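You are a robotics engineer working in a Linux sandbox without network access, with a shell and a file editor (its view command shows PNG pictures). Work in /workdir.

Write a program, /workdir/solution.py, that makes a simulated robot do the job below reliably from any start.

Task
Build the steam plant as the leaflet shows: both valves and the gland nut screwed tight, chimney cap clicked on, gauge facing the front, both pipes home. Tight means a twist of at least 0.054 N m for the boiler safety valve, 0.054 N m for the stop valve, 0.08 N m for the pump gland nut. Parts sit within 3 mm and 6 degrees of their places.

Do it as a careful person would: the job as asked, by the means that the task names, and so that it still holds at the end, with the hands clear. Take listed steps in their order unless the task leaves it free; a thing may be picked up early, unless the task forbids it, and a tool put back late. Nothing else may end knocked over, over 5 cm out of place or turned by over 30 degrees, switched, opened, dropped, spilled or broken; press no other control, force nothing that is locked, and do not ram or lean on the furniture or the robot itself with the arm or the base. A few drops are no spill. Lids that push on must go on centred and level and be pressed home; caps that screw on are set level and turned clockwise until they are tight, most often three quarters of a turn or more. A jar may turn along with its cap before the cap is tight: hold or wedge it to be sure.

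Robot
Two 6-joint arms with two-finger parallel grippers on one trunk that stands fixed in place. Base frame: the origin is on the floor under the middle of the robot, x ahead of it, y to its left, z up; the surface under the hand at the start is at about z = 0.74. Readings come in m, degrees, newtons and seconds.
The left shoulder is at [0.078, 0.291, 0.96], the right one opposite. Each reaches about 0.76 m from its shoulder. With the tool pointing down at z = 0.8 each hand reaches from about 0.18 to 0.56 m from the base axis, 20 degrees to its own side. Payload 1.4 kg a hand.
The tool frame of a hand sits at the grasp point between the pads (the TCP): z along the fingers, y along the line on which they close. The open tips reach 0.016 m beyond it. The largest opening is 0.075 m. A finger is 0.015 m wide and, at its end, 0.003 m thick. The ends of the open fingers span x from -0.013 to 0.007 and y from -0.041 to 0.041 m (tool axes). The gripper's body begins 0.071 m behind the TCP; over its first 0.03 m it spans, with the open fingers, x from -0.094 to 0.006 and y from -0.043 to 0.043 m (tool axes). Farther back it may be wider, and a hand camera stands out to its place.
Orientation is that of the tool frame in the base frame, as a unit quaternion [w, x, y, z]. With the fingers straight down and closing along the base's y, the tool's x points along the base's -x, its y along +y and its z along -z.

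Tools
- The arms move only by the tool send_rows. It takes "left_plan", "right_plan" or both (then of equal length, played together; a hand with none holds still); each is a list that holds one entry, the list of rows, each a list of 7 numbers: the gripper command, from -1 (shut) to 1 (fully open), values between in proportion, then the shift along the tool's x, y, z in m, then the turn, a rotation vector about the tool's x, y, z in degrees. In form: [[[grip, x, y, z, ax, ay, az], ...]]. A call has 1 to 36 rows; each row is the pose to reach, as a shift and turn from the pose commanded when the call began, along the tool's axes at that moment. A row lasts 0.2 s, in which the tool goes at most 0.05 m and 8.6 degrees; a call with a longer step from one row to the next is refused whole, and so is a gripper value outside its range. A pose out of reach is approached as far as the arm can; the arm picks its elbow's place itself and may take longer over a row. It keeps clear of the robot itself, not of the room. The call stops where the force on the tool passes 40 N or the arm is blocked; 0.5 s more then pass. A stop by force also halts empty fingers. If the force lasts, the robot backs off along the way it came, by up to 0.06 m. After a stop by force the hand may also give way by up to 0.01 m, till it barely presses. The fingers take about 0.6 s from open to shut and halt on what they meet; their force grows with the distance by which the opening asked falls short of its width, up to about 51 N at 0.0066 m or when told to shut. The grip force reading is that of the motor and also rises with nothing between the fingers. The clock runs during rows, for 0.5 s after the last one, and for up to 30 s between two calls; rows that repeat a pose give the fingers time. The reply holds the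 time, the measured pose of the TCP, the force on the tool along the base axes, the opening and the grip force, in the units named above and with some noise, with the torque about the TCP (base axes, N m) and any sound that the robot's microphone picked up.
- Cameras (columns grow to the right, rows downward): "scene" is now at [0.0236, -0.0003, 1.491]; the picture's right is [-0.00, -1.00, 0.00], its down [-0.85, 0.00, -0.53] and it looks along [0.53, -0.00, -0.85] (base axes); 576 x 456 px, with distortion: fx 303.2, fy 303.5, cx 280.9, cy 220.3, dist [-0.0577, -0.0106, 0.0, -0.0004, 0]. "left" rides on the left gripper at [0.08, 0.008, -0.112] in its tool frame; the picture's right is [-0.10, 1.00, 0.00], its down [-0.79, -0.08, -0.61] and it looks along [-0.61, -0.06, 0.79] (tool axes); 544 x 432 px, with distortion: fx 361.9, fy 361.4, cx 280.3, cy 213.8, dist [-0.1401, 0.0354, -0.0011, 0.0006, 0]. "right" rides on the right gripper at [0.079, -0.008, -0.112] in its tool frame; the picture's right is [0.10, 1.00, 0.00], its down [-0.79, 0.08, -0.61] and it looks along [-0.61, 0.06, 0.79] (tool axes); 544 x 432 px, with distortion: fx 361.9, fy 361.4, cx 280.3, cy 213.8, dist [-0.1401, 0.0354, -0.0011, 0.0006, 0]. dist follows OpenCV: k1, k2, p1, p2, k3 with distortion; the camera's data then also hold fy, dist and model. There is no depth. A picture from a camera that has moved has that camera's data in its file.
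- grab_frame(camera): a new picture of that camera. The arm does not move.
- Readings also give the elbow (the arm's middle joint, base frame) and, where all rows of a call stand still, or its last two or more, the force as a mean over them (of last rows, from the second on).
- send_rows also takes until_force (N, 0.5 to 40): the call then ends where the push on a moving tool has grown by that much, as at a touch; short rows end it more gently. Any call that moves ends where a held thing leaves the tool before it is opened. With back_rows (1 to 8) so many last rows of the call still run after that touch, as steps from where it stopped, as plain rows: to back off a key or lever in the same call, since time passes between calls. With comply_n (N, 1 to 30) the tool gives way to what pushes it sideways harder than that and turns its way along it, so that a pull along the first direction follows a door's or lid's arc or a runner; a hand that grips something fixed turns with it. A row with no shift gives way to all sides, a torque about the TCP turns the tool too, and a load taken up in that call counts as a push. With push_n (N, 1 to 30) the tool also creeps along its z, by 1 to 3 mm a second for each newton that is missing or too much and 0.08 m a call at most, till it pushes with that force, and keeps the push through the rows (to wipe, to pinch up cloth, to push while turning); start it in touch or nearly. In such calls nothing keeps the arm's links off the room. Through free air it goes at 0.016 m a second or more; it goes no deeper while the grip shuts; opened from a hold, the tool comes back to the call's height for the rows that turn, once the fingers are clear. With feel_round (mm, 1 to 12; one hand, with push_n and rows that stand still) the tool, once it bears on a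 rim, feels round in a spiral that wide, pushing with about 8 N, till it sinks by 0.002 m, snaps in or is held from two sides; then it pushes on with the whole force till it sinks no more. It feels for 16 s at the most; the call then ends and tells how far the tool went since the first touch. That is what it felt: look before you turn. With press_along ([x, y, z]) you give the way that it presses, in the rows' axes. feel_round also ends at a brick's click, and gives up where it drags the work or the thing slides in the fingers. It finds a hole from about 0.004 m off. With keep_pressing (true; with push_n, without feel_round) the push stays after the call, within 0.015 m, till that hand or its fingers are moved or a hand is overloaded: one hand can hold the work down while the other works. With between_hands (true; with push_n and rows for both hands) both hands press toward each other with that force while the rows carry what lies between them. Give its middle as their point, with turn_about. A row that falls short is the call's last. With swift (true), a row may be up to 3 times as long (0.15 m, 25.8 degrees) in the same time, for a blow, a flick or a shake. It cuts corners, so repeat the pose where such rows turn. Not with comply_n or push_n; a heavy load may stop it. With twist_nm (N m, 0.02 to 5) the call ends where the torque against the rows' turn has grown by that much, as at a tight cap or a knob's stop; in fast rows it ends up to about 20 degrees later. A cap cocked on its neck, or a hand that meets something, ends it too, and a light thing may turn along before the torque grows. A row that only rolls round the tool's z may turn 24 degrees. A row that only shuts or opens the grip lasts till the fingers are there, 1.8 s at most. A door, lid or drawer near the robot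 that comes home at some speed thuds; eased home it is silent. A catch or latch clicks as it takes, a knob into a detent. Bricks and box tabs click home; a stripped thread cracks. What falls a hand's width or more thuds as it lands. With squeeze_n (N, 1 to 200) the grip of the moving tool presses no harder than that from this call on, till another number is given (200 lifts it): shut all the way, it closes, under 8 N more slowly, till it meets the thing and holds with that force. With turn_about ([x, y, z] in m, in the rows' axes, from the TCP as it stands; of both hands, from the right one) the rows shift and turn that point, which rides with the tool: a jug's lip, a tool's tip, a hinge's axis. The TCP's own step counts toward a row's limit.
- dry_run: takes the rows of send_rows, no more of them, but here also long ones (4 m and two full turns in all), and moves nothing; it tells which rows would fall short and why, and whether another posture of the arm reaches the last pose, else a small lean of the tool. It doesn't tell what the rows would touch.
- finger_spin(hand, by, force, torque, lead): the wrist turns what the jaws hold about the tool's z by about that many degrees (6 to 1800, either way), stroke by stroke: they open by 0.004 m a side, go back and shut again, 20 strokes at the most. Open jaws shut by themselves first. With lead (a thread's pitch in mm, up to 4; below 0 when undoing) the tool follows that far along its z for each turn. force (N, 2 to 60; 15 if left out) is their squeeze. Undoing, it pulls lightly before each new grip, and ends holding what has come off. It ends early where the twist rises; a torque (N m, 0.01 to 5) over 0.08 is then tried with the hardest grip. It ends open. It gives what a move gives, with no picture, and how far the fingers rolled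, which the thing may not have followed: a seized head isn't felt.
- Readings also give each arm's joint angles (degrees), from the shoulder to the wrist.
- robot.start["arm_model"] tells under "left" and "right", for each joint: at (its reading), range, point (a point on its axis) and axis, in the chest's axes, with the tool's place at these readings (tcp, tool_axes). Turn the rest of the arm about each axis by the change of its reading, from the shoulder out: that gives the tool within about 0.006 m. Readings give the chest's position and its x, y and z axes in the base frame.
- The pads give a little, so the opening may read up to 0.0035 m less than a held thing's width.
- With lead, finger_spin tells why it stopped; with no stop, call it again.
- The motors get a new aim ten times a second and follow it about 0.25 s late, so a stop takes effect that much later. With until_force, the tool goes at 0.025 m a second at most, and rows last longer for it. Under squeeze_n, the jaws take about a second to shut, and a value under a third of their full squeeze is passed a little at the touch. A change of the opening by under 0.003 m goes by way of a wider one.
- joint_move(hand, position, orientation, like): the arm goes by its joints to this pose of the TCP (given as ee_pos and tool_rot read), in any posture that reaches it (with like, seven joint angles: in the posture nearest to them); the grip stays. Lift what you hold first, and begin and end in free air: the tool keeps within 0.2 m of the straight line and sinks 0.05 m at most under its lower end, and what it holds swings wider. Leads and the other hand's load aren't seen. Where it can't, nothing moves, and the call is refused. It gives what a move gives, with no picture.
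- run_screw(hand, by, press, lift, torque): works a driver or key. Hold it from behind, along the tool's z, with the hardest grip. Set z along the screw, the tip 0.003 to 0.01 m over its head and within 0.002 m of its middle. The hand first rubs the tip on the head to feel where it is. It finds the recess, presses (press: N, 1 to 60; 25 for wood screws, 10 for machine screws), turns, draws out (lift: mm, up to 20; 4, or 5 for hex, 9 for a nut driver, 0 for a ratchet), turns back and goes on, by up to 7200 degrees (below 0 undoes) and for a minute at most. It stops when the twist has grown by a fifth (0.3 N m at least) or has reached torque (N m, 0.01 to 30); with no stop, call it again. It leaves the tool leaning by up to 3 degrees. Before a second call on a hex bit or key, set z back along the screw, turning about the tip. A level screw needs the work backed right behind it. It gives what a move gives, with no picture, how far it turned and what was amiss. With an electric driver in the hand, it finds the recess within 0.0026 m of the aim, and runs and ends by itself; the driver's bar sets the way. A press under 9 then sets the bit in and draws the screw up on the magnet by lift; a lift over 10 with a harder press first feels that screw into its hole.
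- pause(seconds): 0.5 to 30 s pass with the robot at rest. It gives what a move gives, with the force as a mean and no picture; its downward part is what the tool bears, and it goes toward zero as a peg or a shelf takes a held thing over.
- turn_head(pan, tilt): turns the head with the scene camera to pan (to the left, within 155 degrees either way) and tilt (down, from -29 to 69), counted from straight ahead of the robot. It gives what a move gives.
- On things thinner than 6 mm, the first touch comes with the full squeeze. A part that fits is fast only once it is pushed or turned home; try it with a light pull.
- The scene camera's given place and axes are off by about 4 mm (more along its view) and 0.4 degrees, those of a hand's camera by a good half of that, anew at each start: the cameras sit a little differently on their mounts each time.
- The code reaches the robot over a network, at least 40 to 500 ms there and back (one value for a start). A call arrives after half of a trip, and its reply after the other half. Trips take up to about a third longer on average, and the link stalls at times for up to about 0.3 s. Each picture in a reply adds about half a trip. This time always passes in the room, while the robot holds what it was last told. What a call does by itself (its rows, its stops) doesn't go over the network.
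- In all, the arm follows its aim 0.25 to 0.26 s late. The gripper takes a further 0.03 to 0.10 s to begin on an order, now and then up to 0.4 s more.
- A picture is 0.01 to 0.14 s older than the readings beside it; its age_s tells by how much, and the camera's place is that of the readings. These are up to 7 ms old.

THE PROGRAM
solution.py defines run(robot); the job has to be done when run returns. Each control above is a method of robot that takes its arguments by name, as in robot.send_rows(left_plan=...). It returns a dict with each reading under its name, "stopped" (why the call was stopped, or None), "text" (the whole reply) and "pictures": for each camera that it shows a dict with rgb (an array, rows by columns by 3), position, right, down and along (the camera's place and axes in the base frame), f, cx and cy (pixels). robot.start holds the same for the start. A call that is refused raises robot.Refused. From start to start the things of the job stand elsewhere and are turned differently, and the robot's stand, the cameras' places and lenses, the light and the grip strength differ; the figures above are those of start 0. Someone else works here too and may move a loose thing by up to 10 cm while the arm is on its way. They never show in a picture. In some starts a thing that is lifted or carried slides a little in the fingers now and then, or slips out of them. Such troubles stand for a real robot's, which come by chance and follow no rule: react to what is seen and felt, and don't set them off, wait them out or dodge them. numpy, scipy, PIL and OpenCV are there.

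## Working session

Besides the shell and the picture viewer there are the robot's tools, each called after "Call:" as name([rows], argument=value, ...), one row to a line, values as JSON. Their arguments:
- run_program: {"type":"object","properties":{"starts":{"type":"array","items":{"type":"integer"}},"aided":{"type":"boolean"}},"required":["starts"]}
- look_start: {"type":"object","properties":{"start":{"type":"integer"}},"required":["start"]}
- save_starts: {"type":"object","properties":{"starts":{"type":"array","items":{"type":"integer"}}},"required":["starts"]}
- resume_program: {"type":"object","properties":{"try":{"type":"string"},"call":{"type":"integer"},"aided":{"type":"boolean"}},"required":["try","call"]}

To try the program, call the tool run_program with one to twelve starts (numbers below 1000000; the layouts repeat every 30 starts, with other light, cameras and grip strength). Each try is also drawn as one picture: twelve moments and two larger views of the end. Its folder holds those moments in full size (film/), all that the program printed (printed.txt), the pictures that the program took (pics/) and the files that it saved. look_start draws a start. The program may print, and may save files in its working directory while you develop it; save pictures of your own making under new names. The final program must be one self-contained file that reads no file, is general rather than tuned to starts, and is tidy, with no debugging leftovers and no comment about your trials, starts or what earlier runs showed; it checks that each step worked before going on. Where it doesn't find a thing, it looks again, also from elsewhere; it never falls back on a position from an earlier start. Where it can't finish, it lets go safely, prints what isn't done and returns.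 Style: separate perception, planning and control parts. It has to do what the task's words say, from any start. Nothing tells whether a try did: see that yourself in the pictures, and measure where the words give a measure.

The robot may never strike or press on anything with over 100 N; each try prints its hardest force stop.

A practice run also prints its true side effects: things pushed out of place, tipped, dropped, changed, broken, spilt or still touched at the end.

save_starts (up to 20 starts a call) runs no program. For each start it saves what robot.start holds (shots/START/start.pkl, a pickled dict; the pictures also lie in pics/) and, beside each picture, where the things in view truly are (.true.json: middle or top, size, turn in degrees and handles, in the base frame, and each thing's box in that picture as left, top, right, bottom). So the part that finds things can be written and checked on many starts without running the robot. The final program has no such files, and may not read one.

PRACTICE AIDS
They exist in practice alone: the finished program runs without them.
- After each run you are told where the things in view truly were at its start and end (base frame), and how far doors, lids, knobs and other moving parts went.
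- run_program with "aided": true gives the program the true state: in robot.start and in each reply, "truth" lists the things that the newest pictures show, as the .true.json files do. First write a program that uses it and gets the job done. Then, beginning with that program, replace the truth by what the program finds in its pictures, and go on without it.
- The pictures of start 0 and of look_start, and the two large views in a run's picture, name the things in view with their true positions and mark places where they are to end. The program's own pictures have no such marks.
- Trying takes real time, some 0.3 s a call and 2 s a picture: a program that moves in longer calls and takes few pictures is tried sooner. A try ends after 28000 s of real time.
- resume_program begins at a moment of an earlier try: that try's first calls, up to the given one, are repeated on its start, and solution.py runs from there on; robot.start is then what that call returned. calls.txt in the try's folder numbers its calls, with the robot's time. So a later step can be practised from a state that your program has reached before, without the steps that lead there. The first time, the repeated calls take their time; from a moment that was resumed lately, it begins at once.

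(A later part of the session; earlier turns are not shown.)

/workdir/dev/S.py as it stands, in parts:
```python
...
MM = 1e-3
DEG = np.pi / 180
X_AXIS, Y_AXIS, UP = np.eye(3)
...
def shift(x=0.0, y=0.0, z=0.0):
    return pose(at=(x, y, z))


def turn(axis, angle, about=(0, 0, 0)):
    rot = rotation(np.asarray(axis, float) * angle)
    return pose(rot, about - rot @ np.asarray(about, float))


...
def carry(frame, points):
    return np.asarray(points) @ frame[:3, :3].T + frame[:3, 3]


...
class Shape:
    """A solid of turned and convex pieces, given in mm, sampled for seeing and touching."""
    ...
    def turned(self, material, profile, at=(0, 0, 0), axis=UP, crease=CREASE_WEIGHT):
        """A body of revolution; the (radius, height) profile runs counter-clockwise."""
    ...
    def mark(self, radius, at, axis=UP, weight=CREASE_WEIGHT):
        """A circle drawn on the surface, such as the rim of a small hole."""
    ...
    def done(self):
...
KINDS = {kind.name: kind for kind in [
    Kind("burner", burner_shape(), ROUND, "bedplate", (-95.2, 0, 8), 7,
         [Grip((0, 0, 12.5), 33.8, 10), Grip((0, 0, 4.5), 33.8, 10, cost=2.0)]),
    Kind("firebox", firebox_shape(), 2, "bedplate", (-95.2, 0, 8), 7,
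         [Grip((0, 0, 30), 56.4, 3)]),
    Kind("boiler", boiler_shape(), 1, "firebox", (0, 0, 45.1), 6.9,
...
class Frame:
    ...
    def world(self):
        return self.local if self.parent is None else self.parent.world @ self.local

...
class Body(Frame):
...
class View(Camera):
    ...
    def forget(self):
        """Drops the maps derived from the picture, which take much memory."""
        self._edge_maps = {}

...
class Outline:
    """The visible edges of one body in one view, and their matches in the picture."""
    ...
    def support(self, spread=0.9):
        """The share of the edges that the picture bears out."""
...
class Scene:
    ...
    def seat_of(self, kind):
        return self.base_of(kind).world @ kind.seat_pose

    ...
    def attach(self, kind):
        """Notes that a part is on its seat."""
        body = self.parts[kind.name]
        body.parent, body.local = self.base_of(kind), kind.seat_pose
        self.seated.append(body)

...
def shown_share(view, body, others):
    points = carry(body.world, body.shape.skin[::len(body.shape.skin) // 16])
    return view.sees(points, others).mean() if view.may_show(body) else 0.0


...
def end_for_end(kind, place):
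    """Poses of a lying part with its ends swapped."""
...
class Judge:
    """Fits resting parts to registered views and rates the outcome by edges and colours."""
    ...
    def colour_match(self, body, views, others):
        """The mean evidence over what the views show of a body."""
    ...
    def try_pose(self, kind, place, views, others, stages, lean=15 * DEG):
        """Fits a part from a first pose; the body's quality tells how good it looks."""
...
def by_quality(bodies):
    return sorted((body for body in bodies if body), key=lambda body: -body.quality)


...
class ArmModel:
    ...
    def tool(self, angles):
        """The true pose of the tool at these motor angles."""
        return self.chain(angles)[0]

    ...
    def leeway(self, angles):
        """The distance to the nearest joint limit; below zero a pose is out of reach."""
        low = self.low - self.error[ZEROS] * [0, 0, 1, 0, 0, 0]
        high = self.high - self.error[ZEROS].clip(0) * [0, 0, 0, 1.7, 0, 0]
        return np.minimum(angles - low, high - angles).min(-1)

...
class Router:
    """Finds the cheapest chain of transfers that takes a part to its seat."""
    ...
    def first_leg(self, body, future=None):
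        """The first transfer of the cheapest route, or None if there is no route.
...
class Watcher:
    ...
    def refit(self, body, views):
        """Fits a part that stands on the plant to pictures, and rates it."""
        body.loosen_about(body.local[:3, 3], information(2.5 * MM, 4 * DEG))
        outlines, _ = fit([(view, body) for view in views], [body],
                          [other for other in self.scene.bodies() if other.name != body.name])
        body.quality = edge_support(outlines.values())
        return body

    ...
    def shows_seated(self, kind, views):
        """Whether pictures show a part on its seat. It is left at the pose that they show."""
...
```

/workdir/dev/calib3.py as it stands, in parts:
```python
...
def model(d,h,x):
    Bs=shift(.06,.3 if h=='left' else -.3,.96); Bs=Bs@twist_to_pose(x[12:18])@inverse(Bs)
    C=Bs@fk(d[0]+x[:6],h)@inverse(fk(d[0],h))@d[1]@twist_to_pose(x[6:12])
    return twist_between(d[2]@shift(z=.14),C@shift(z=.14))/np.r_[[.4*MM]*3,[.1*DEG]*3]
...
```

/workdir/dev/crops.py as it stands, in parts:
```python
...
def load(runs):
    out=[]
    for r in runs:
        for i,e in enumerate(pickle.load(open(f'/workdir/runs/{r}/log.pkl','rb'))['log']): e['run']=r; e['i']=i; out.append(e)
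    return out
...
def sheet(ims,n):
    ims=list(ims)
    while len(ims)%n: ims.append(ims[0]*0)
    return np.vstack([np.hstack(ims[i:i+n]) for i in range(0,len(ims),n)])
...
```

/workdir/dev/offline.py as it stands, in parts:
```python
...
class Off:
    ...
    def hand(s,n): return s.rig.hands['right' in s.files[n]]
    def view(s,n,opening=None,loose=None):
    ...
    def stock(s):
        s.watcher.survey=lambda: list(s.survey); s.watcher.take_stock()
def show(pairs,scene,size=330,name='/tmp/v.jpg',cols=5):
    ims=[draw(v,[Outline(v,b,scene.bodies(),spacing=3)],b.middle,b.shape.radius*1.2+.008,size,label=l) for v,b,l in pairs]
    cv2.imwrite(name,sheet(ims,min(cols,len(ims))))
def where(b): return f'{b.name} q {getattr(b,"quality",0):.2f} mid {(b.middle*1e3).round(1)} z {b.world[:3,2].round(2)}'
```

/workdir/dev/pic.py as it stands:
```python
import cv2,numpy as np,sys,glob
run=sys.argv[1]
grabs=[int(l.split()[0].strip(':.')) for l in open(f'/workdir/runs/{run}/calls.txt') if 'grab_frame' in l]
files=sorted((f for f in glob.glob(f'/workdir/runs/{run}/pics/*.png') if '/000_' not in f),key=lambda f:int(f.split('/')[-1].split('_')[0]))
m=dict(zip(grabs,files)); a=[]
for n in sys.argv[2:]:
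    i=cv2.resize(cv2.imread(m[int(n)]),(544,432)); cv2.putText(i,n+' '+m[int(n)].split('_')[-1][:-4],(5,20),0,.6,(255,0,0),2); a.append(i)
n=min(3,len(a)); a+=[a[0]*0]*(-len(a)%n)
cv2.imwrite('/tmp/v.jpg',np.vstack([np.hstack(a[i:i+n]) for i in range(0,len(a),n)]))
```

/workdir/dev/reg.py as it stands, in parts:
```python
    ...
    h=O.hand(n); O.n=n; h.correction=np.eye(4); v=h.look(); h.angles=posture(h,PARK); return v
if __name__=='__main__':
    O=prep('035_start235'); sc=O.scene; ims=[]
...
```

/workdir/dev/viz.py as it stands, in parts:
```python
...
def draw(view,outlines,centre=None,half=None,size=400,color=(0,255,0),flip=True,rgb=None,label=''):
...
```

View /tmp/v.jpg

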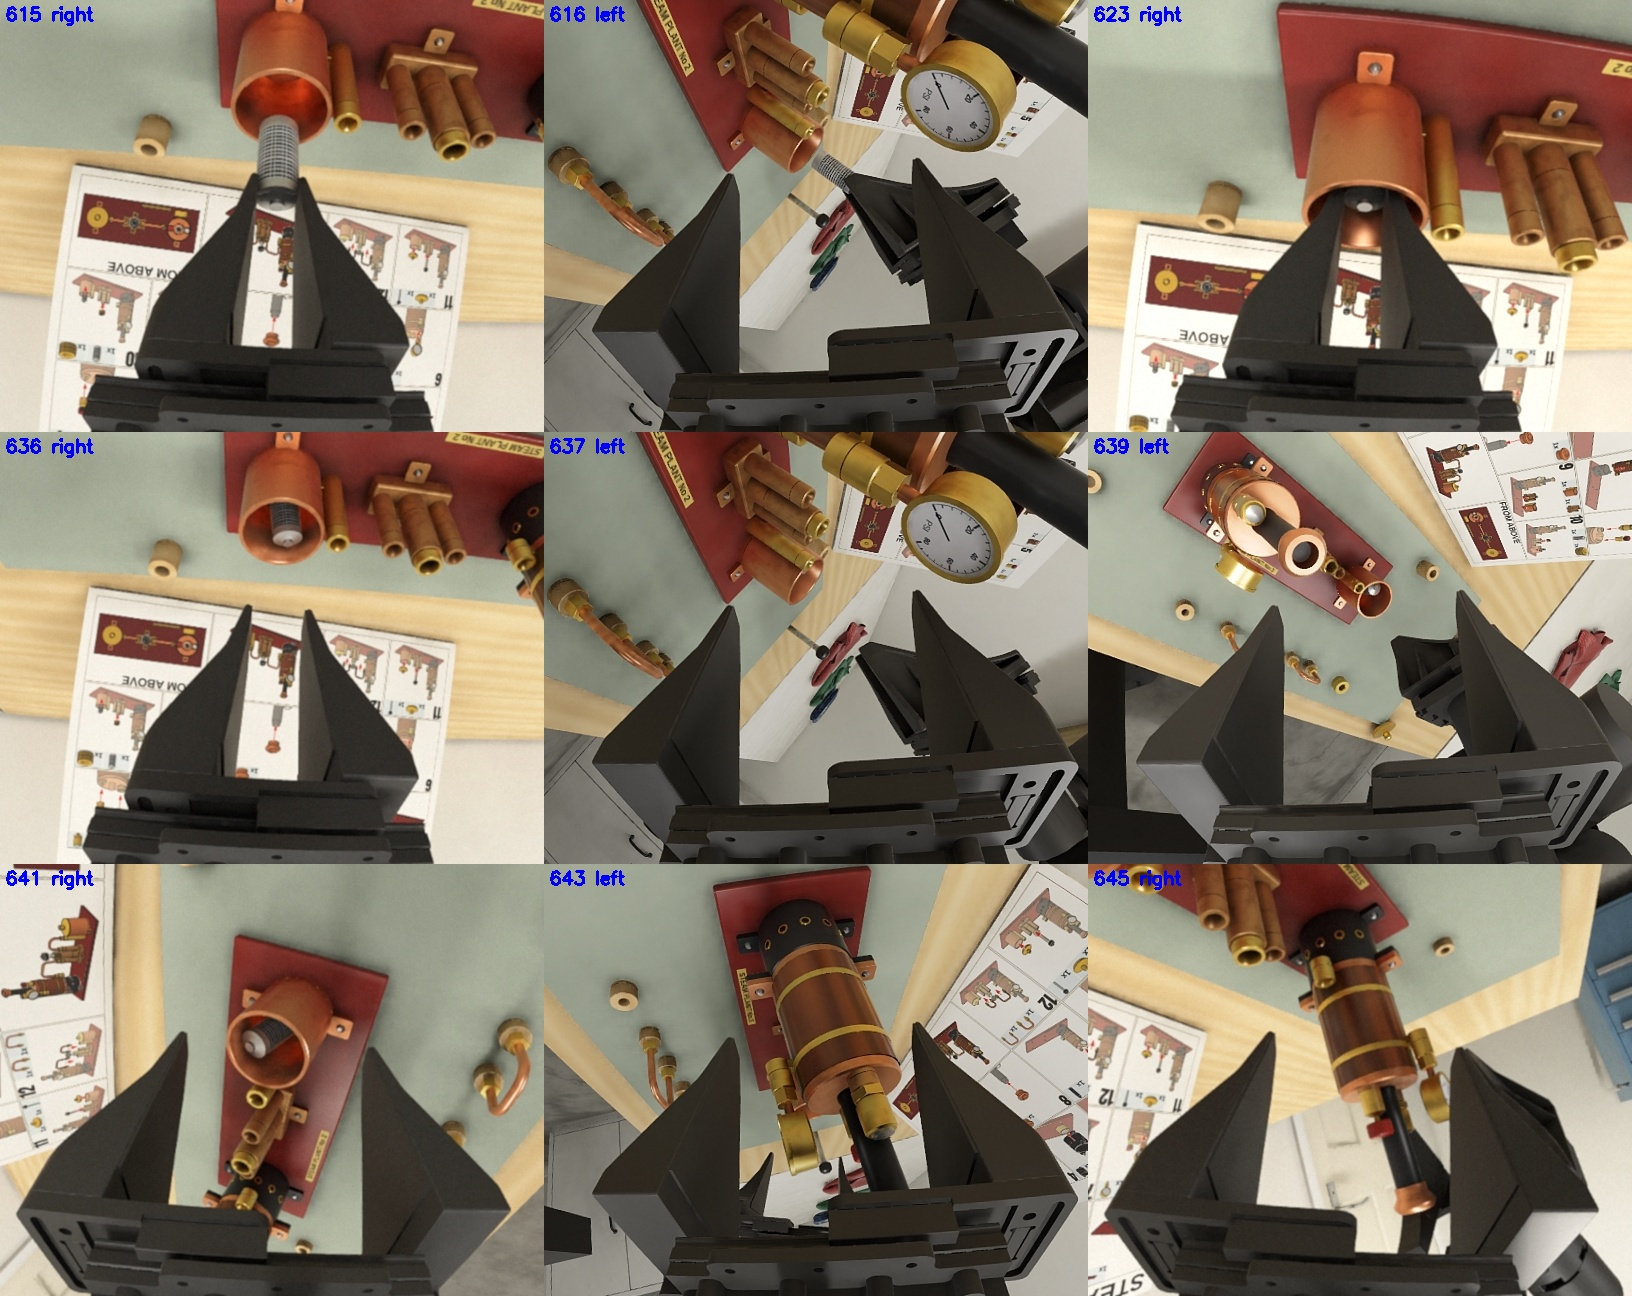

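```bash
cd /workdir/dev; cat > t12.py <<'E'
from offline import *
O=Off('035_start215'); O.stock(); W=O.watcher; sc=O.scene; K=KINDS['strainer']
for k in KINDS.values():
    if k is K: break
    sc.attach(k)
sc.parts['pump'].local=sc.parts['pump'].local
b=sc.parts['strainer']; b.local=shift(1,1,0)@b.local
for n in 554,555,562,563,571,572,574,576,585,586,602: O.view(n,.04)
seat=sc.seat_of(K); print('seat',seat[:3,3]*1e3)
R=O.rig.hands[1]
for n,op in (615,.017),(623,.017),(636,.0216):
    v=O.view(n,op); T=v.tool.world; print(n,v.is_placed,'tcp-seat',(T[:3,3]-seat[:3,3])*1e3,'z',T[:3,2],'y',T[:3,1],'ang',R.angles/DEG,'leeway',R.model.leeway(R.angles)/DEG)
O.view(637,.075); O.view(639,.075); O.view(641,.075)
pickle.dump(None,open('/tmp/x','wb'))
vs=[O.views[n] for n in (636,639,641)]
b.local=seat; print(W.shows_seated(K,vs),where(b),(b.world[:3,3]-seat[:3,3])*1e3)
pin=carry(seat,UP*9*MM); res=[]
for a in np.arange(0,360,45)*DEG:
    P=turn(np.array([np.cos(a),np.sin(a),0]),17*DEG,pin)@shift(z=5*MM)@seat
    c=W.refit(Body('strainer',K.shape,P),vs); res.append(c); print(int(a/DEG),where(c),(c.world[:3,3]-seat[:3,3])*1e3)
best=by_quality(res)[0]; show([(v,best,'') for v in vs],sc,400)
for v in O.views.values(): v.learn=None; v.forget()
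sc.parts['strainer']=best
pickle.dump((sc,[(x.model,x.angles) for x in O.rig.hands],vs),open('/tmp/215.pkl','wb'))
Rr=Router(sc,O.rig.hands,K); print(Rr.first_leg(best))
E
./py t12.py; cat ../src/14_hand_shape.py; sed -n 1,110p ../src/32_space.py
```

```text
seat [ 572.64 -127.14  761.  ]
615 True tcp-seat [ -4.62  -0.24 114.05] z [ 0.34  0.   -0.94] y [0. 1. 0.] ang [ 19.77  56.61 -46.01 -30.41  -6.81 -17.08] leeway 14.321721877687224
623 True tcp-seat [-4.64 -0.41 51.22] z [ 0.33  0.   -0.94] y [0.01 1.   0.01] ang [ 19.73  57.93 -34.33 -43.44  -6.6  -17.52] leeway 25.970296534281374
636 True tcp-seat [-23.37  -2.07 142.93] z [ 0.34  0.01 -0.94] y [0.   1.   0.01] ang [ 20.14  49.04 -38.74 -30.75  -6.51 -17.59] leeway 21.619658924590148
False strainer q 0.44 mid [ 573.1 -126.1  778.5] z [-0.04  0.03  1.  ] [ 1.33  0.25 -4.59]
0 strainer q 0.46 mid [ 572.7 -131.9  785. ] z [-0.06 -0.29  0.96] [1.36 1.63 2.86]
45 strainer q 0.44 mid [ 574.2 -130.3  791.3] z [ 0.16 -0.09  0.98] [-1.93 -1.21  8.57]
90 strainer q 0.81 mid [ 578.1 -124.9  787.8] z [0.32 0.13 0.94] [-1.54 -0.53  5.98]
135 strainer q 0.79 mid [ 578.3 -125.   787.6] z [0.3  0.14 0.94] [-0.96 -0.91  5.77]
180 strainer q 0.40 mid [ 575.  -118.7  782.4] z [0.03 0.32 0.95] [1.82 1.48 0.44]
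225 strainer q 0.36 mid [ 568.  -122.7  784.4] z [-0.2   0.21  0.96] [-0.1  -0.09  2.27]
270 strainer q 0.41 mid [ 565.8 -126.7  788.5] z [-0.34  0.06  0.94] [ 0.62 -0.83  6.71]
315 strainer q 0.37 mid [ 568.8 -131.1  786. ] z [-0.17 -0.26  0.95] [-0.06  1.85  3.99]
None

# The gripper in its tool frame; a finger's y counts outward from its pad.

def finger_shape(side, tip=16.2, tip_back=-7, tip_front=5.3, tip_inner=0.7, tip_thick=3.6, waist=-13.3,
                 waist_back=-29.3, waist_inner=0.9, waist_thick=7.2, heel=-54.5, heel_back=-61.3,
                 heel_inner=2.3, heel_thick=24.2, front=7.2, root=-66):
    def section(z, x, y):
        return [(a, side * b, z) for a in x for b in y]

    joint = section(waist, (waist_back, front), (waist_inner, waist_thick))
    shape = Shape(1.2 * MM, 4 * MM)
    shape.convex(BLACK, joint + section(tip, (tip_back, tip_front), (tip_inner, tip_thick)), crease=0)
    shape.convex(BLACK, joint + [corner for z in (heel, root) for corner in section(
        z, (heel_back, front), (heel_inner, heel_thick))], crease=0).done()
    height = shape.edges[:, 2] / MM
    shape.edges = shape.edges[(abs(height - waist) > 0.01) & (height > heel + 10)]
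    return shape


def slider_shape(side):
    across = (-88, 7) if side > 0 else (-94, 1)
    return Shape(5 * MM, 6 * MM).box(BLACK, across, (-37 * side, 24 * side), (-73, -64)).done()


def palm_shape():
    shape = Shape(5 * MM, 6 * MM).box(BLACK, (-94, 7), (-43, 43), (-101, -71))
    shape.convex(BLACK, [(-44 + 36 * np.cos(a), 36 * np.sin(a), z) for z in (-101, -200)
                         for a in np.arange(8) * np.pi / 4])
    return shape.done()


def camera_shape():
    return Shape(5 * MM, 6 * MM).box(BLACK, (-15, 15), (-15, 15), (-28, 2)).done()

# =============================================================================
# Planning: free space and paths
# =============================================================================

CELL = 1.5 * MM
MAP_LOW, MAP_SIZE = np.array([0.15, -0.75]), np.array([620, 1040])
MARGINS = np.array([0, 1, 2, 4, 8, 14]) * CELL
TRANSIT_MARGIN, CRUISE, LOADED_CRUISE = MARGINS[-1], 0.1, 0.05
FINGERS = {side: finger_shape(side) for side in (1, -1)}
SLIDERS = {side: slider_shape(side) for side in (1, -1)}
PALM, CAMERA = palm_shape(), camera_shape()
LINK_RADII = np.array([70, 70, 70, 55, 58, 58, 58, 65]) * MM
GRIPPER_BALLS = np.array([(-44, 0, -166, 68), (-44, 0, -125, 45), (-70, 30, -78, 36), (-70, -30, -78, 36),
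                          (-15, 30, -78, 42), (-15, -30, -78, 42), (-25, 0, -35, 45), (0, 0, -5, 38),
                          (40, 0, -118, 15), (87, 0, -121, 22)]) * MM
FOREARM_BALLS = slice(4, 9)
ARM_GAP, STAND_GAP = 42 * MM, 9 * MM


def thinned(points, step):
    return points[np.unique(np.floor(points / step), axis=0, return_index=True)[1]]


def padded(shape):
    return thinned(shape.skin + 4 * MM * shape.skin_normal, 14 * MM)


FINGER_CLOUD = np.vstack([FINGERS[1].hull, thinned(FINGERS[1].edges[FINGERS[1].edges[:, 2] > -0.01, :3], 2.5 * MM),
                          thinned(FINGERS[1].skin[FINGERS[1].skin[:, 2] > -0.02], 6 * MM),
                          thinned(FINGERS[1].skin[FINGERS[1].skin[:, 2] <= -0.02], 10 * MM)])
PAD_CLOUD = np.vstack([thinned(FINGER_CLOUD[FINGER_CLOUD[:, 2] > -0.02], 6 * MM),
                       thinned(FINGER_CLOUD[(FINGER_CLOUD[:, 2] <= -0.02) & (FINGER_CLOUD[:, 1] < MM)], 12 * MM)])
PALM_CLOUD, CAMERA_CLOUD, SLIDER_CLOUD = padded(PALM), padded(CAMERA), padded(SLIDERS[1])


def gripper_cloud(model, opening):
    """Points on the gripper and its camera, in the tool frame."""
    half = np.vstack([FINGER_CLOUD, SLIDER_CLOUD[SLIDER_CLOUD[:, 1] > 0]]) + Y_AXIS * opening / 2
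    return np.vstack([half, half * [1, -1, 1], PALM_CLOUD, carry(model.mount, CAMERA_CLOUD)])


def swept_fingers(opening, new_opening):
    """Points that the fingers pass as the jaws move, in the tool frame."""
    half = np.vstack([PAD_CLOUD + Y_AXIS * width / 2 for width in np.linspace(opening, new_opening, 6)])
    return np.vstack([half, half * [1, -1, 1]])


def solid_cloud(model, opening):
    """Points on the gripper and between its fingers, in the tool frame."""
    return np.vstack([gripper_cloud(model, opening), swept_fingers(0, opening)])


def gripper_balls(tools):
    return GRIPPER_BALLS[:, :3] @ np.swapaxes(tools[..., :3, :3], -1, -2) + tools[..., None, :3, 3]


def arm_balls(model, angles):
    """Centres and radii of balls that enclose an arm."""
    tool, places, _ = model.chain(angles)
    links = [places[..., i, :] * (1 - share) + places[..., i + 1, :] * share
             for i in (1, 2) for share in (0.25, 0.5, 0.75, 1)]
    return np.concatenate([np.stack(links, -2), gripper_balls(tool)], -2), np.r_[LINK_RADII, GRIPPER_BALLS[:, 3]]


def stand_gap(model, tools):
    """The least distance between a gripper and the robot's stand: its plate and the arm's column."""
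    x, y, z = np.moveaxis(gripper_balls(tools) - model.base[:3, 3], -1, 0)
    plate = np.hypot((x - 0.1).clip(0), (z + 0.098).clip(0))
    column = np.sqrt(x ** 2 + y ** 2 + (z + 0.035).clip(0) ** 2) - 0.085
    return (np.minimum(plate, column) - GRIPPER_BALLS[:, 3]).min(-1)


def arm_gap(model, angles, other_model, other_angles):
    """The least distance between two arms."""
    (ours, our_radii), (theirs, their_radii) = arm_balls(model, angles), arm_balls(other_model, other_angles)
    apart = np.linalg.norm(ours[..., None, :] - theirs, axis=-1)
    return (apart - our_radii[:, None] - their_radii).min((-1, -2))


class Space:
    """Height maps of the things on the table, grown by each of the margins."""

    def __init__(self, scene, without=(), also=()):
        self.things = [scene.leaflet, *scene.holders, *also]
        self.things += [body for body in scene.parts.values() if body not in without]
        pins = BEDPLATE.skin[BEDPLATE.skin[:, 2] > 8 * MM]
        points = np.vstack([carry(body.world, body.shape.skin) for body in self.things]
                           + [carry(scene.bedplate.world, pins)])
        self.tall = cKDTree(thinned(points[points[:, 2] > BOARD_TOP + 40 * MM], 6 * MM))
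        heights = np.zeros(MAP_SIZE, np.float32)
        np.maximum.at(heights.reshape(-1), self.cells(points), points[:, 2])
        self.maps = []
        for step in np.round(np.diff(MARGINS) / CELL).astype(int):
            disc = cv2.getStructuringElement(cv2.MORPH_ELLIPSE, (2 * step + 1,) * 2)
            heights = cv2.dilate(heights, disc) + np.float32(step * CELL)
            self.maps.append(heights.reshape(-1))
        grid = np.stack(np.meshgrid(*map(np.arange, MAP_SIZE // 2), indexing="ij"), -1) * 2 * CELL
        floor = cv2.dilate(np.float32(scene.ground(grid + MAP_LOW + CELL)), np.ones((3, 3)))
        self.floor = np.kron(floor, np.ones((2, 2), np.float32)).reshape(-1)

    @staticmethod
    def cells(points):
        row, column = (np.int32((points[..., i] - MAP_LOW[i]) / CELL).clip(0, MAP_SIZE[i] - 1) for i in (0, 1))
        return row * MAP_SIZE[1] + column

    def measure(self, poses, cloud):
        """For each pose of a point cloud, the margin it keeps from things and its height over the floor."""
        margins, heights = [np.zeros(0)], [np.zeros(0)]
        for first in range(0, len(poses), 300):
```

View /tmp/v.jpg

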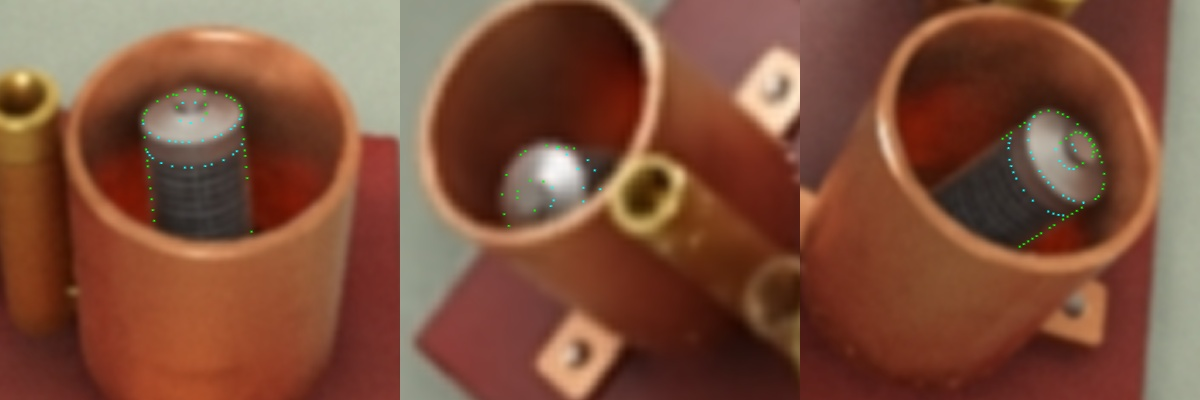

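```bash
cd /workdir; awk '$NF=="grab_frame"||$NF=="turn_head"||$NF=="joint_move"{printf "%s%s ", $1, ($NF=="turn_head"?"H":$NF=="joint_move"?"J":"")}' runs/035_start211/calls.txt; echo;  awk '$NF=="grab_frame"||$NF=="turn_head"||$NF=="joint_move"{printf "%s%s ", $1, ($NF=="turn_head"?"H":$NF=="joint_move"?"J":"")}' runs/035_start238/calls.txt | cut -c1-260
```

```text
3H 4 6 8 10 12 14 16 18 21 23 25 27 29 31 33 35H 36 37H 38 40 42 51 52 59 60 65 66 68 70 79 80 89 90 95 96 98 100 102 113 114 122 123 128 129 131 133 143 145 146 153 155 157 163 165 173 174 180 181 187 251 261 262 267 268 270 272 280 281 286 287 293 369 370 375 376 378 381 390 391 399 400 405 406 408 410 422 423 431 432 435 436 442 443 445 447 455 456 467 468 470 472 480 481 487 488 492 493 498 499 502 504 516 517 524 526 535 536 544 545 550 551 553 555 557 568 569 576 578 580 583 585 587H 588 590 592 594 596 598 600 603 605 607 609 611 613 615H 616 617H 618 620 622 628 630 633 635 637H 638 640 642 644 646 648 650 652 654 657 659 661 663 665 667 669 671H 672 673H 674 676 678 680 683 685 687H 688 690 692 694 696 698 700 702 705 707 709 711 713 715 717 719H 720 721H 722 724 726 736 737 744 747 749 751 761 762 770 772 784 785 792 798J 801J 802 803 805 807 817 818 825 826 832 904 915 916 921 922 924 926 936 937 946 947 952 953 955 957 966 968 969 976 978 980 983 985 987H 988 990 992 1002 1003 1005 1007 1008 1013 1014 1026 1027 1032 1033 1036 1038 1048 1049 1056 1057 1062 1063 1066 1068 1078 1079 1086 1087 1092 1093 1095 1097 1099 1101 
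3H 4 6 8 10 12 14 16 18 21 23 25 27 29 31 33 35 37H 38 39H 40 42 45 56 58 59 66 68 76 77 86 87 93 94 96 98 109 110 117 118 125 126 128 130 139 140 147 148 153 154 156 158 170 171 176 177 183 210 218 230 231 236 237 239 241 250 251 257 258 264 291 300 301 306 3
```

Call:
save_starts(starts=[238,212,216,223,220,236])

```text
shots/238: start.pkl, pics/000_scene.true.json, pics/000_right.true.json, pics/000_left.true.json
shots/212: start.pkl, pics/000_scene.true.json, pics/000_right.true.json, pics/000_left.true.json
shots/216: start.pkl, pics/000_scene.true.json, pics/000_right.true.json, pics/000_left.true.json
shots/223: start.pkl, pics/000_scene.true.json, pics/000_right.true.json, pics/000_left.true.json
shots/220: start.pkl, pics/000_scene.true.json, pics/000_right.true.json, pics/000_left.true.json
shots/236: start.pkl, pics/000_scene.true.json, pics/000_right.true.json, pics/000_left.true.json
```

```bash
cd /workdir/dev; cat > t13.py <<'E'
from offline import *
O=Off('035_start211'); O.stock(); W=O.watcher; sc=O.scene; K=KINDS['strainer']
print(where(sc.parts['strainer']))
for k in KINDS.values():
    if k is K: break
    sc.attach(k)
P=[]
def sight(n,op=.03,near=False):
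    b=sc.parts['strainer']; W.look=lambda h,loose=None: O.view(n,op,loose)
    try: W.sight(O.hand(n),b,near)
    except Lost as e: print(e)
    print(n,O.views[n].is_placed,where(b)); P.append((O.views[n],copy.copy(b),str(n)))
for n in 555,557: sight(n)
for n in 568,569,576: v=O.view(n,.03); P.append((v,copy.copy(sc.parts['strainer']),str(n)))
W.look_around=lambda b: [O.view(n,.075) for n in (578,580,583,585,588)]
W.survey=lambda: [O.view(n,0.) for n in O.files if 588<n<=618]
for n in 578,580,583,585: v=O.view(n,.075); P.append((v,copy.copy(sc.parts['strainer']),str(n)))
show(P,sc,300)
E
./py t13.py; cp /tmp/v.jpg /tmp/w.jpg; cd ..; python3 dev/pic.py 035_start211 555 557 568 569 576 580 620 622 628 630 676 724 >/dev/null; python3 -c "
import cv2; cv2.imwrite('/tmp/v.jpg',cv2.resize(cv2.imread('/tmp/v.jpg'),None,fx=.75,fy=.75))"
```

```text
strainer q 0.92 mid [ 355.  -290.1  748.3] z [-1.   -0.02  0.  ]
555 True strainer q 0.93 mid [ 359.2 -289.9  748.2] z [1.   0.02 0.  ]
557 True strainer q 0.93 mid [ 355.  -289.7  748.5] z [-1.   -0.02  0.  ]
```

View /tmp/v.jpg

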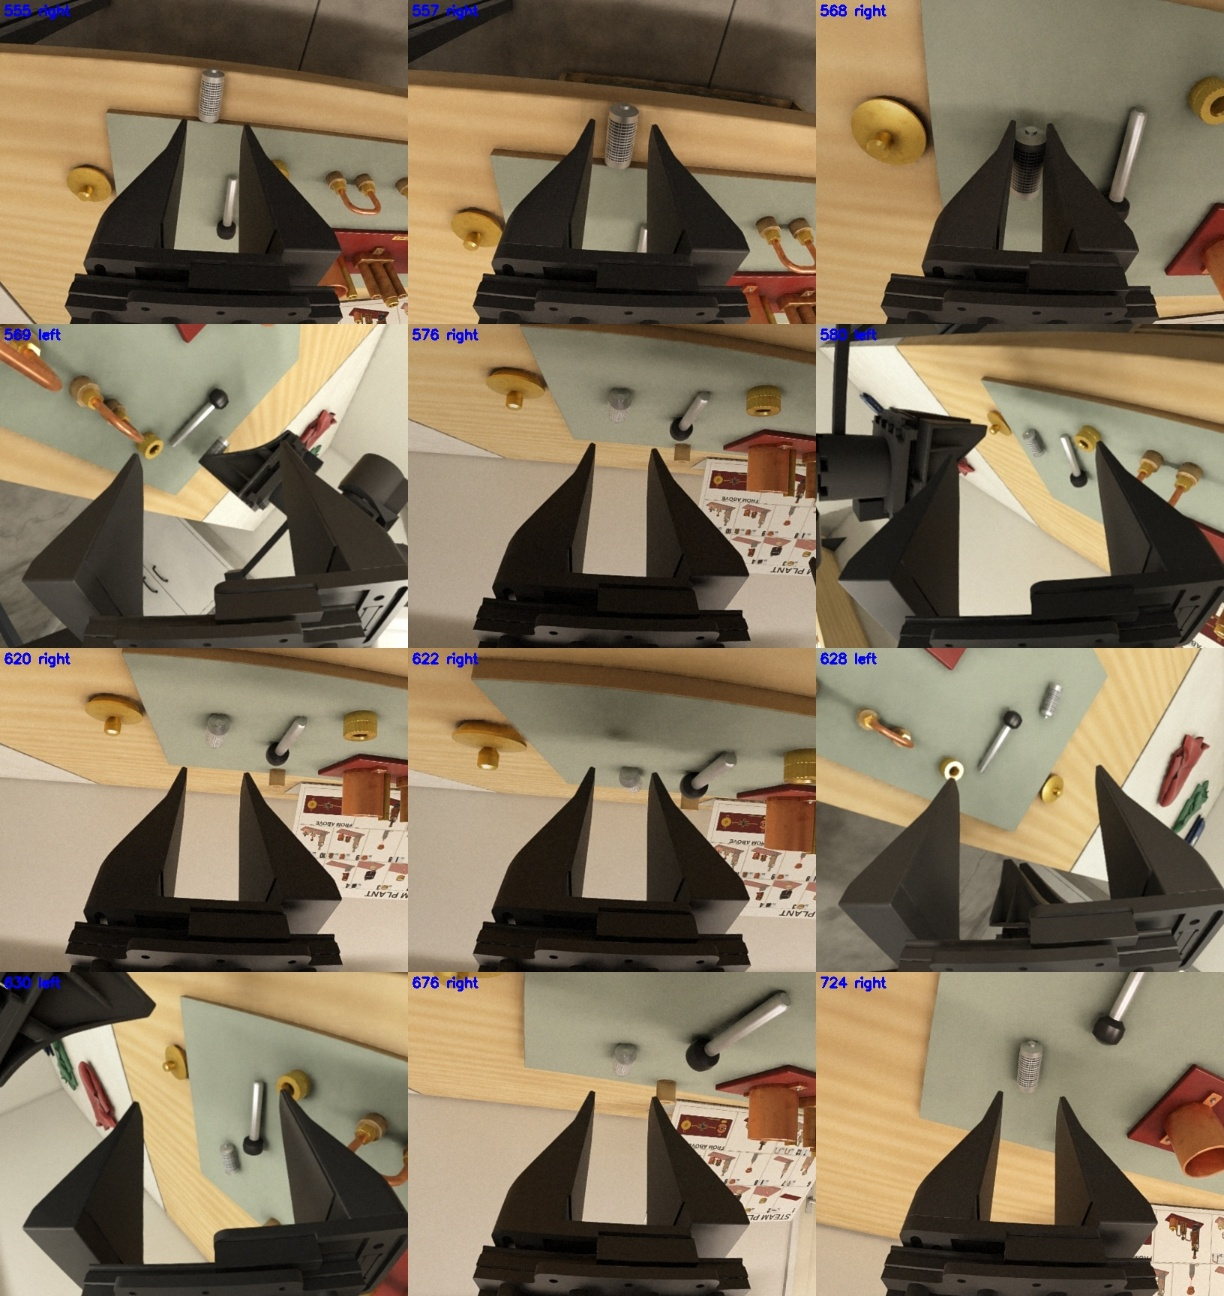

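```bash
cd /workdir/dev; cat > t7b.py <<'E'
from offline import *
sets=pickle.load(open('/tmp/strainers.pkl','rb'))
for n in (774,776,782): sets['031_start151'][1].pop(n,None)
truth={'032_start208':1,'030_start118':1,'030_start148':1,'031_start151':-1,'031_start171':-1}
for run,extra,t in ('035_start211',(553,555,557),-1),('035_start238',(42,45,56,58,59,66,68),1),('035_start231',(),-1):
    O=Off(run); O.stock(); sc=O.scene; b=sc.parts['strainer']
    vs={n:O.views[n] for n in O.views}
    for n in extra: vs[n]=O.view(n,.03)
    vs={n:v for n,v in vs.items() if v.is_placed and shown_share(v,b,[])>.6 and np.linalg.norm(v.world[:3,3]-b.middle)<.45}
    for v in vs.values(): v.learn=None; v.forget()
    print(run,where(b),list(vs)); sets[run]=(sc,vs); truth[run]=t
pickle.dump((sets,truth),open('/tmp/strainers2.pkl','wb'))
show([(v,sc.parts['strainer'],f'{r[-3:]} {n}') for r,(sc,vs) in list(sets.items())[5:] for n,v in list(vs.items())[-8:]],sc,190,cols=8)
E
./py t7b.py
```

```text
035_start211 strainer q 0.92 mid [ 355.  -290.1  748.3] z [-1.   -0.02  0.  ] [21, 23, 29, 33, 553, 555, 557]
035_start238 strainer q 0.85 mid [606.1  86.5 749.2] z [ 1.    0.06 -0.02] [12, 14, 45, 66]
035_start231 strainer q 0.97 mid [299.    0.4 748.7] z [-1.    0.03  0.  ] [10, 25]
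```

View /tmp/v.jpg

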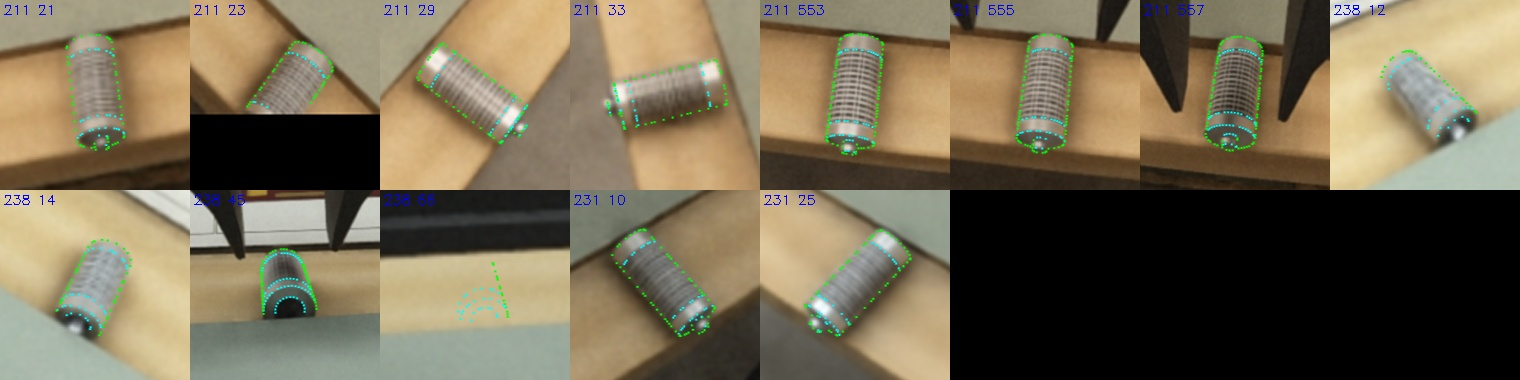

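```bash
cd /workdir/dev; cat > t14.py <<'E'
from offline import *
import dataclasses
sets,truth=pickle.load(open('/tmp/strainers2.pkl','rb'))
del sets['035_start238'][1][66]
J={r:Judge(sc,list(vs.values())) for r,(sc,vs) in sets.items()}
ST=[(5,2.5),(1.5,1,.7)]
def both(sh,r,views):
    sc,vs=sets[r]; K=dataclasses.replace(KINDS['strainer'],shape=sh); b=sc.parts['strainer']; f=lambda ps: by_quality(J[r].try_pose(K,p,views,[sc.board],ST,3*DEG) for p in ps)[0]
    return f([b.local]),f(end_for_end(K,b.local))
def report(sh,tag):
    print(tag)
    for r,(sc,vs) in sets.items():
        g,w=both(sh,r,list(vs.values())); s=[both(sh,r,[v]) for v in vs.values()]
        print(' ',r[-3:],f'all {g.quality:.2f} {g.quality-w.quality:+.2f} expl {g.explained/w.explained:.2f} |',' '.join(f'{a.quality-b.quality:+.2f}' for a,b in s),'|',' '.join(f'{a.explained/b.explained:.2f}' for a,b in s))
def shape(radius=9, bore=5, foot=6.6, head=35, shoulder=40.2, knob=2.6, top=44.2,crease=.6,kc=.6,bc=.6):
    shape = Shape(contrast=0.55).turned(STEEL, [(bore, 0), (radius, 0), (radius, foot)], crease=crease)
    shape.turned(BLACK, [(0, 0.2), (bore, 0.2)], crease=0).turned(MESH, [(radius, foot), (radius, head)], crease=0)
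    if bc>.6: shape.mark(bore,np.zeros(3),-UP,bc)
    shape.turned(STEEL, [(radius, head), (radius, shoulder), (knob, shoulder)],crease=crease)
    return shape.turned(STEEL,[(knob,shoulder),(knob, top-1),(knob-1,top),(0, top)], crease=kc).done()
if __name__=='__main__':
    report(KINDS['strainer'].shape,'now'); report(shape(kc=0),'rounded knob'); report(shape(kc=0,bc=1),'rounded knob, strong bore'); report(shape(crease=1,kc=0),'crease 1')
E
./py t14.py
```

```text
now
  208 all 0.76 +0.12 expl 1.15 | +0.14 +0.08 +0.02 +0.10 +0.13 +0.20 +0.18 | 1.10 1.03 1.11 1.07 1.12 1.27 1.06
  118 all 0.89 +0.08 expl 1.12 | +0.12 +0.06 -0.01 +0.14 +0.14 | 1.11 1.27 1.01 1.24 1.16
  148 all 0.88 +0.13 expl 1.22 | +0.13 +0.03 +0.10 +0.09 | 1.02 0.97 1.18 1.06
  151 all 0.95 +0.03 expl 1.08 | +0.01 +0.02 +0.02 | 1.07 0.95 1.24
  171 all 0.92 +0.01 expl 1.08 | +0.01 +0.05 -0.02 -0.01 | 1.13 1.11 1.01 1.05
  211 all 0.92 +0.00 expl 1.03 | -0.04 -0.01 -0.10 -0.04 -0.00 -0.03 +0.01 | 0.89 0.96 0.76 1.06 0.96 0.98 1.08
  238 all 0.91 +0.10 expl 1.06 | -0.01 +0.05 +0.20 | 0.98 0.98 1.21
  231 all 1.00 -0.01 expl 1.02 | -0.01 +0.02 | 1.00 1.03
rounded knob
  208 all 0.77 +0.12 expl 1.15 | +0.13 +0.05 -0.01 +0.09 +0.14 +0.13 +0.18 | 1.11 1.00 1.04 1.04 1.11 0.97 1.11
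  118 all 0.89 +0.08 expl 1.16 | +0.11 +0.03 -0.00 +0.13 +0.15 | 1.10 1.05 1.14 1.24 1.19
  148 all 0.87 +0.11 expl 1.17 | +0.14 +0.03 +0.08 +0.11 | 1.04 1.16 1.14 1.08
  151 all 0.97 +0.05 expl 1.14 | +0.02 +0.01 +0.06 | 1.06 0.98 1.19
  171 all 0.90 -0.00 expl 1.02 | -0.01 -0.02 -0.03 -0.05 | 1.05 0.99 0.97 0.93
  211 all 0.91 -0.00 expl 1.00 | -0.00 +0.00 -0.18 -0.11 -0.02 -0.05 +0.01 | 0.97 0.97 0.61 0.73 0.99 0.94 1.07
  238 all 0.91 +0.10 expl 1.08 | -0.02 +0.05 +0.21 | 0.92 0.95 1.12
  231 all 1.00 -0.02 expl 0.93 | +0.00 -0.01 | 1.04 0.96
rounded knob, strong bore
  208 all 0.77 +0.13 expl 1.32 | +0.14 +0.04 -0.05 +0.11 +0.15 +0.16 +0.19 | 1.33 1.10 1.04 1.21 1.33 1.18 1.32
  118 all 0.89 +0.08 expl 1.29 | +0.12 +0.02 -0.03 +0.16 +0.15 | 1.22 0.82 1.19 1.38 1.34
  148 all 0.88 +0.12 expl 1.27 | +0.14 +0.03 +0.03 +0.11 | 1.21 0.91 1.20 1.19
  151 all 0.97 +0.06 expl 1.14 | +0.05 +0.01 +0.03 | 1.06 0.97 1.13
  171 all 0.90 +0.05 expl 1.07 | +0.11 +0.03 +0.02 +0.00 | 1.59 1.02 1.00 0.93
  211 all 0.91 +0.03 expl 0.99 | +0.03 +0.00 -0.19 -0.11 +0.03 +0.02 +0.07 | 0.95 0.97 0.52 0.64 1.01 0.93 1.16
  238 all 0.89 +0.08 expl 1.15 | -0.08 +0.00 +0.19 | 0.87 0.96 1.26
  231 all 1.00 +0.01 expl 0.93 | +0.02 +0.01 | 0.99 0.89
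crease 1
  208 all 0.73 +0.14 expl 1.38 | +0.18 +0.09 +0.04 +0.18 +0.19 +0.15 +0.19 | 1.26 1.18 1.30 1.31 1.51 1.11 1.29
  118 all 0.88 +0.11 expl 1.30 | +0.13 +0.04 +0.00 +0.18 +0.16 | 1.18 0.91 1.25 1.39 1.34
  148 all 0.86 +0.13 expl 1.28 | +0.14 +0.07 +0.06 +0.12 | 1.16 1.16 1.34 1.15
  151 all 0.95 +0.05 expl 1.14 | +0.03 +0.02 +0.07 | 1.09 0.99 1.27
  171 all 0.90 +0.03 expl 1.06 | +0.03 +0.06 +0.00 -0.03 | 1.21 0.99 0.94 0.95
  211 all 0.91 +0.03 expl 1.02 | +0.02 -0.00 -0.10 -0.06 -0.01 +0.04 +0.03 | 1.08 0.97 0.62 0.71 0.98 1.06 1.09
  238 all 0.87 +0.10 expl 1.18 | -0.01 +0.07 +0.24 | 1.04 1.11 1.36
  231 all 0.99 +0.02 expl 1.00 | +0.04 +0.03 | 0.98 1.03
```

```bash
cd /workdir/dev; cat > t15.py <<'E'
from t14 import *
K=KINDS['strainer']
def tell(bore=5,shoulder=40.2,knob=2.6,top=44.2,core=3):
    s=Shape(0.6*MM,0.7*MM,contrast=.55).turned(BLACK,[(0,-.1),(core,-.1)],crease=0).mark(bore,np.array([0,0,-.1]),-UP,1)
    return s.turned(STEEL,[(knob,shoulder+1),(knob,top-1),(knob-1,top),(0,top)],crease=0).done()
T=tell()
def scores(r,v,b):
    t=Body('tell',T,b.local); o=Outline(v,t,[b,sets[r][0].board],spacing=1.5)
    return J[r].colour_match(t,[v],[b]),(o.support()-.5)*len(o)/20
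for r,(sc,vs) in sets.items():
    g,_=both(K.shape,r,list(vs.values())); rows=[]
    for v in vs.values():
        a=J[r].try_pose(K,g.local,[v],[sc.board],[(1.5,1,.7)],3*DEG) if 0 else g
        w=Body('strainer',K.shape,a.local@turn(X_AXIS,np.pi,UP*20.1*MM))
        rows.append(np.subtract(scores(r,v,a),scores(r,v,w)))
    rows=np.array(rows); print(r[-3:],'colour',' '.join(f'{x:+.1f}' for x in rows[:,0]),f'= {rows[:,0].mean():+.2f} | edges',' '.join(f'{x:+.1f}' for x in rows[:,1]),f'= {rows[:,1].mean():+.2f}')
ims=[]
for r in '035_start211','035_start231','031_start151','031_start171':
    sc,vs=sets[r]; g,_=both(K.shape,r,list(vs.values()))
    for n,v in list(vs.items())[-4:]: ims.append(draw(v,[],g.middle,.03,260,label=f'{r[-3:]} {n}'))
cv2.imwrite('/tmp/v.jpg',sheet(ims,5))
E
./py t15.py
```

```text
208 colour +3.0 +2.6 -1.4 +2.5 +3.1 +2.7 +3.1 = +2.24 | edges +0.5 +0.1 +0.2 +0.6 +0.5 +0.5 +0.5 = +0.39
118 colour +3.1 +0.1 -0.1 +3.2 +3.2 = +1.90 | edges +0.4 -0.1 +0.2 +0.5 +0.5 = +0.31
148 colour +3.2 +0.3 -0.8 +3.3 = +1.50 | edges +0.4 +0.1 +0.3 +0.3 = +0.27
151 colour +1.0 -1.7 -0.7 = -0.46 | edges +0.2 +0.0 -0.3 = -0.02
171 colour -0.3 +1.3 +0.8 -0.8 = +0.26 | edges +0.7 +0.2 +0.5 +0.2 = +0.40
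211 colour +0.3 -1.1 -1.0 -1.1 +1.8 +1.4 +0.5 = +0.10 | edges +0.2 +0.0 -0.1 -0.2 -0.1 +0.3 +0.5 = +0.09
238 colour -1.9 -1.4 +3.2 = -0.02 | edges -0.2 +0.2 +0.5 = +0.17
231 colour -0.2 -0.3 = -0.25 | edges -0.0 -0.1 = -0.07
```

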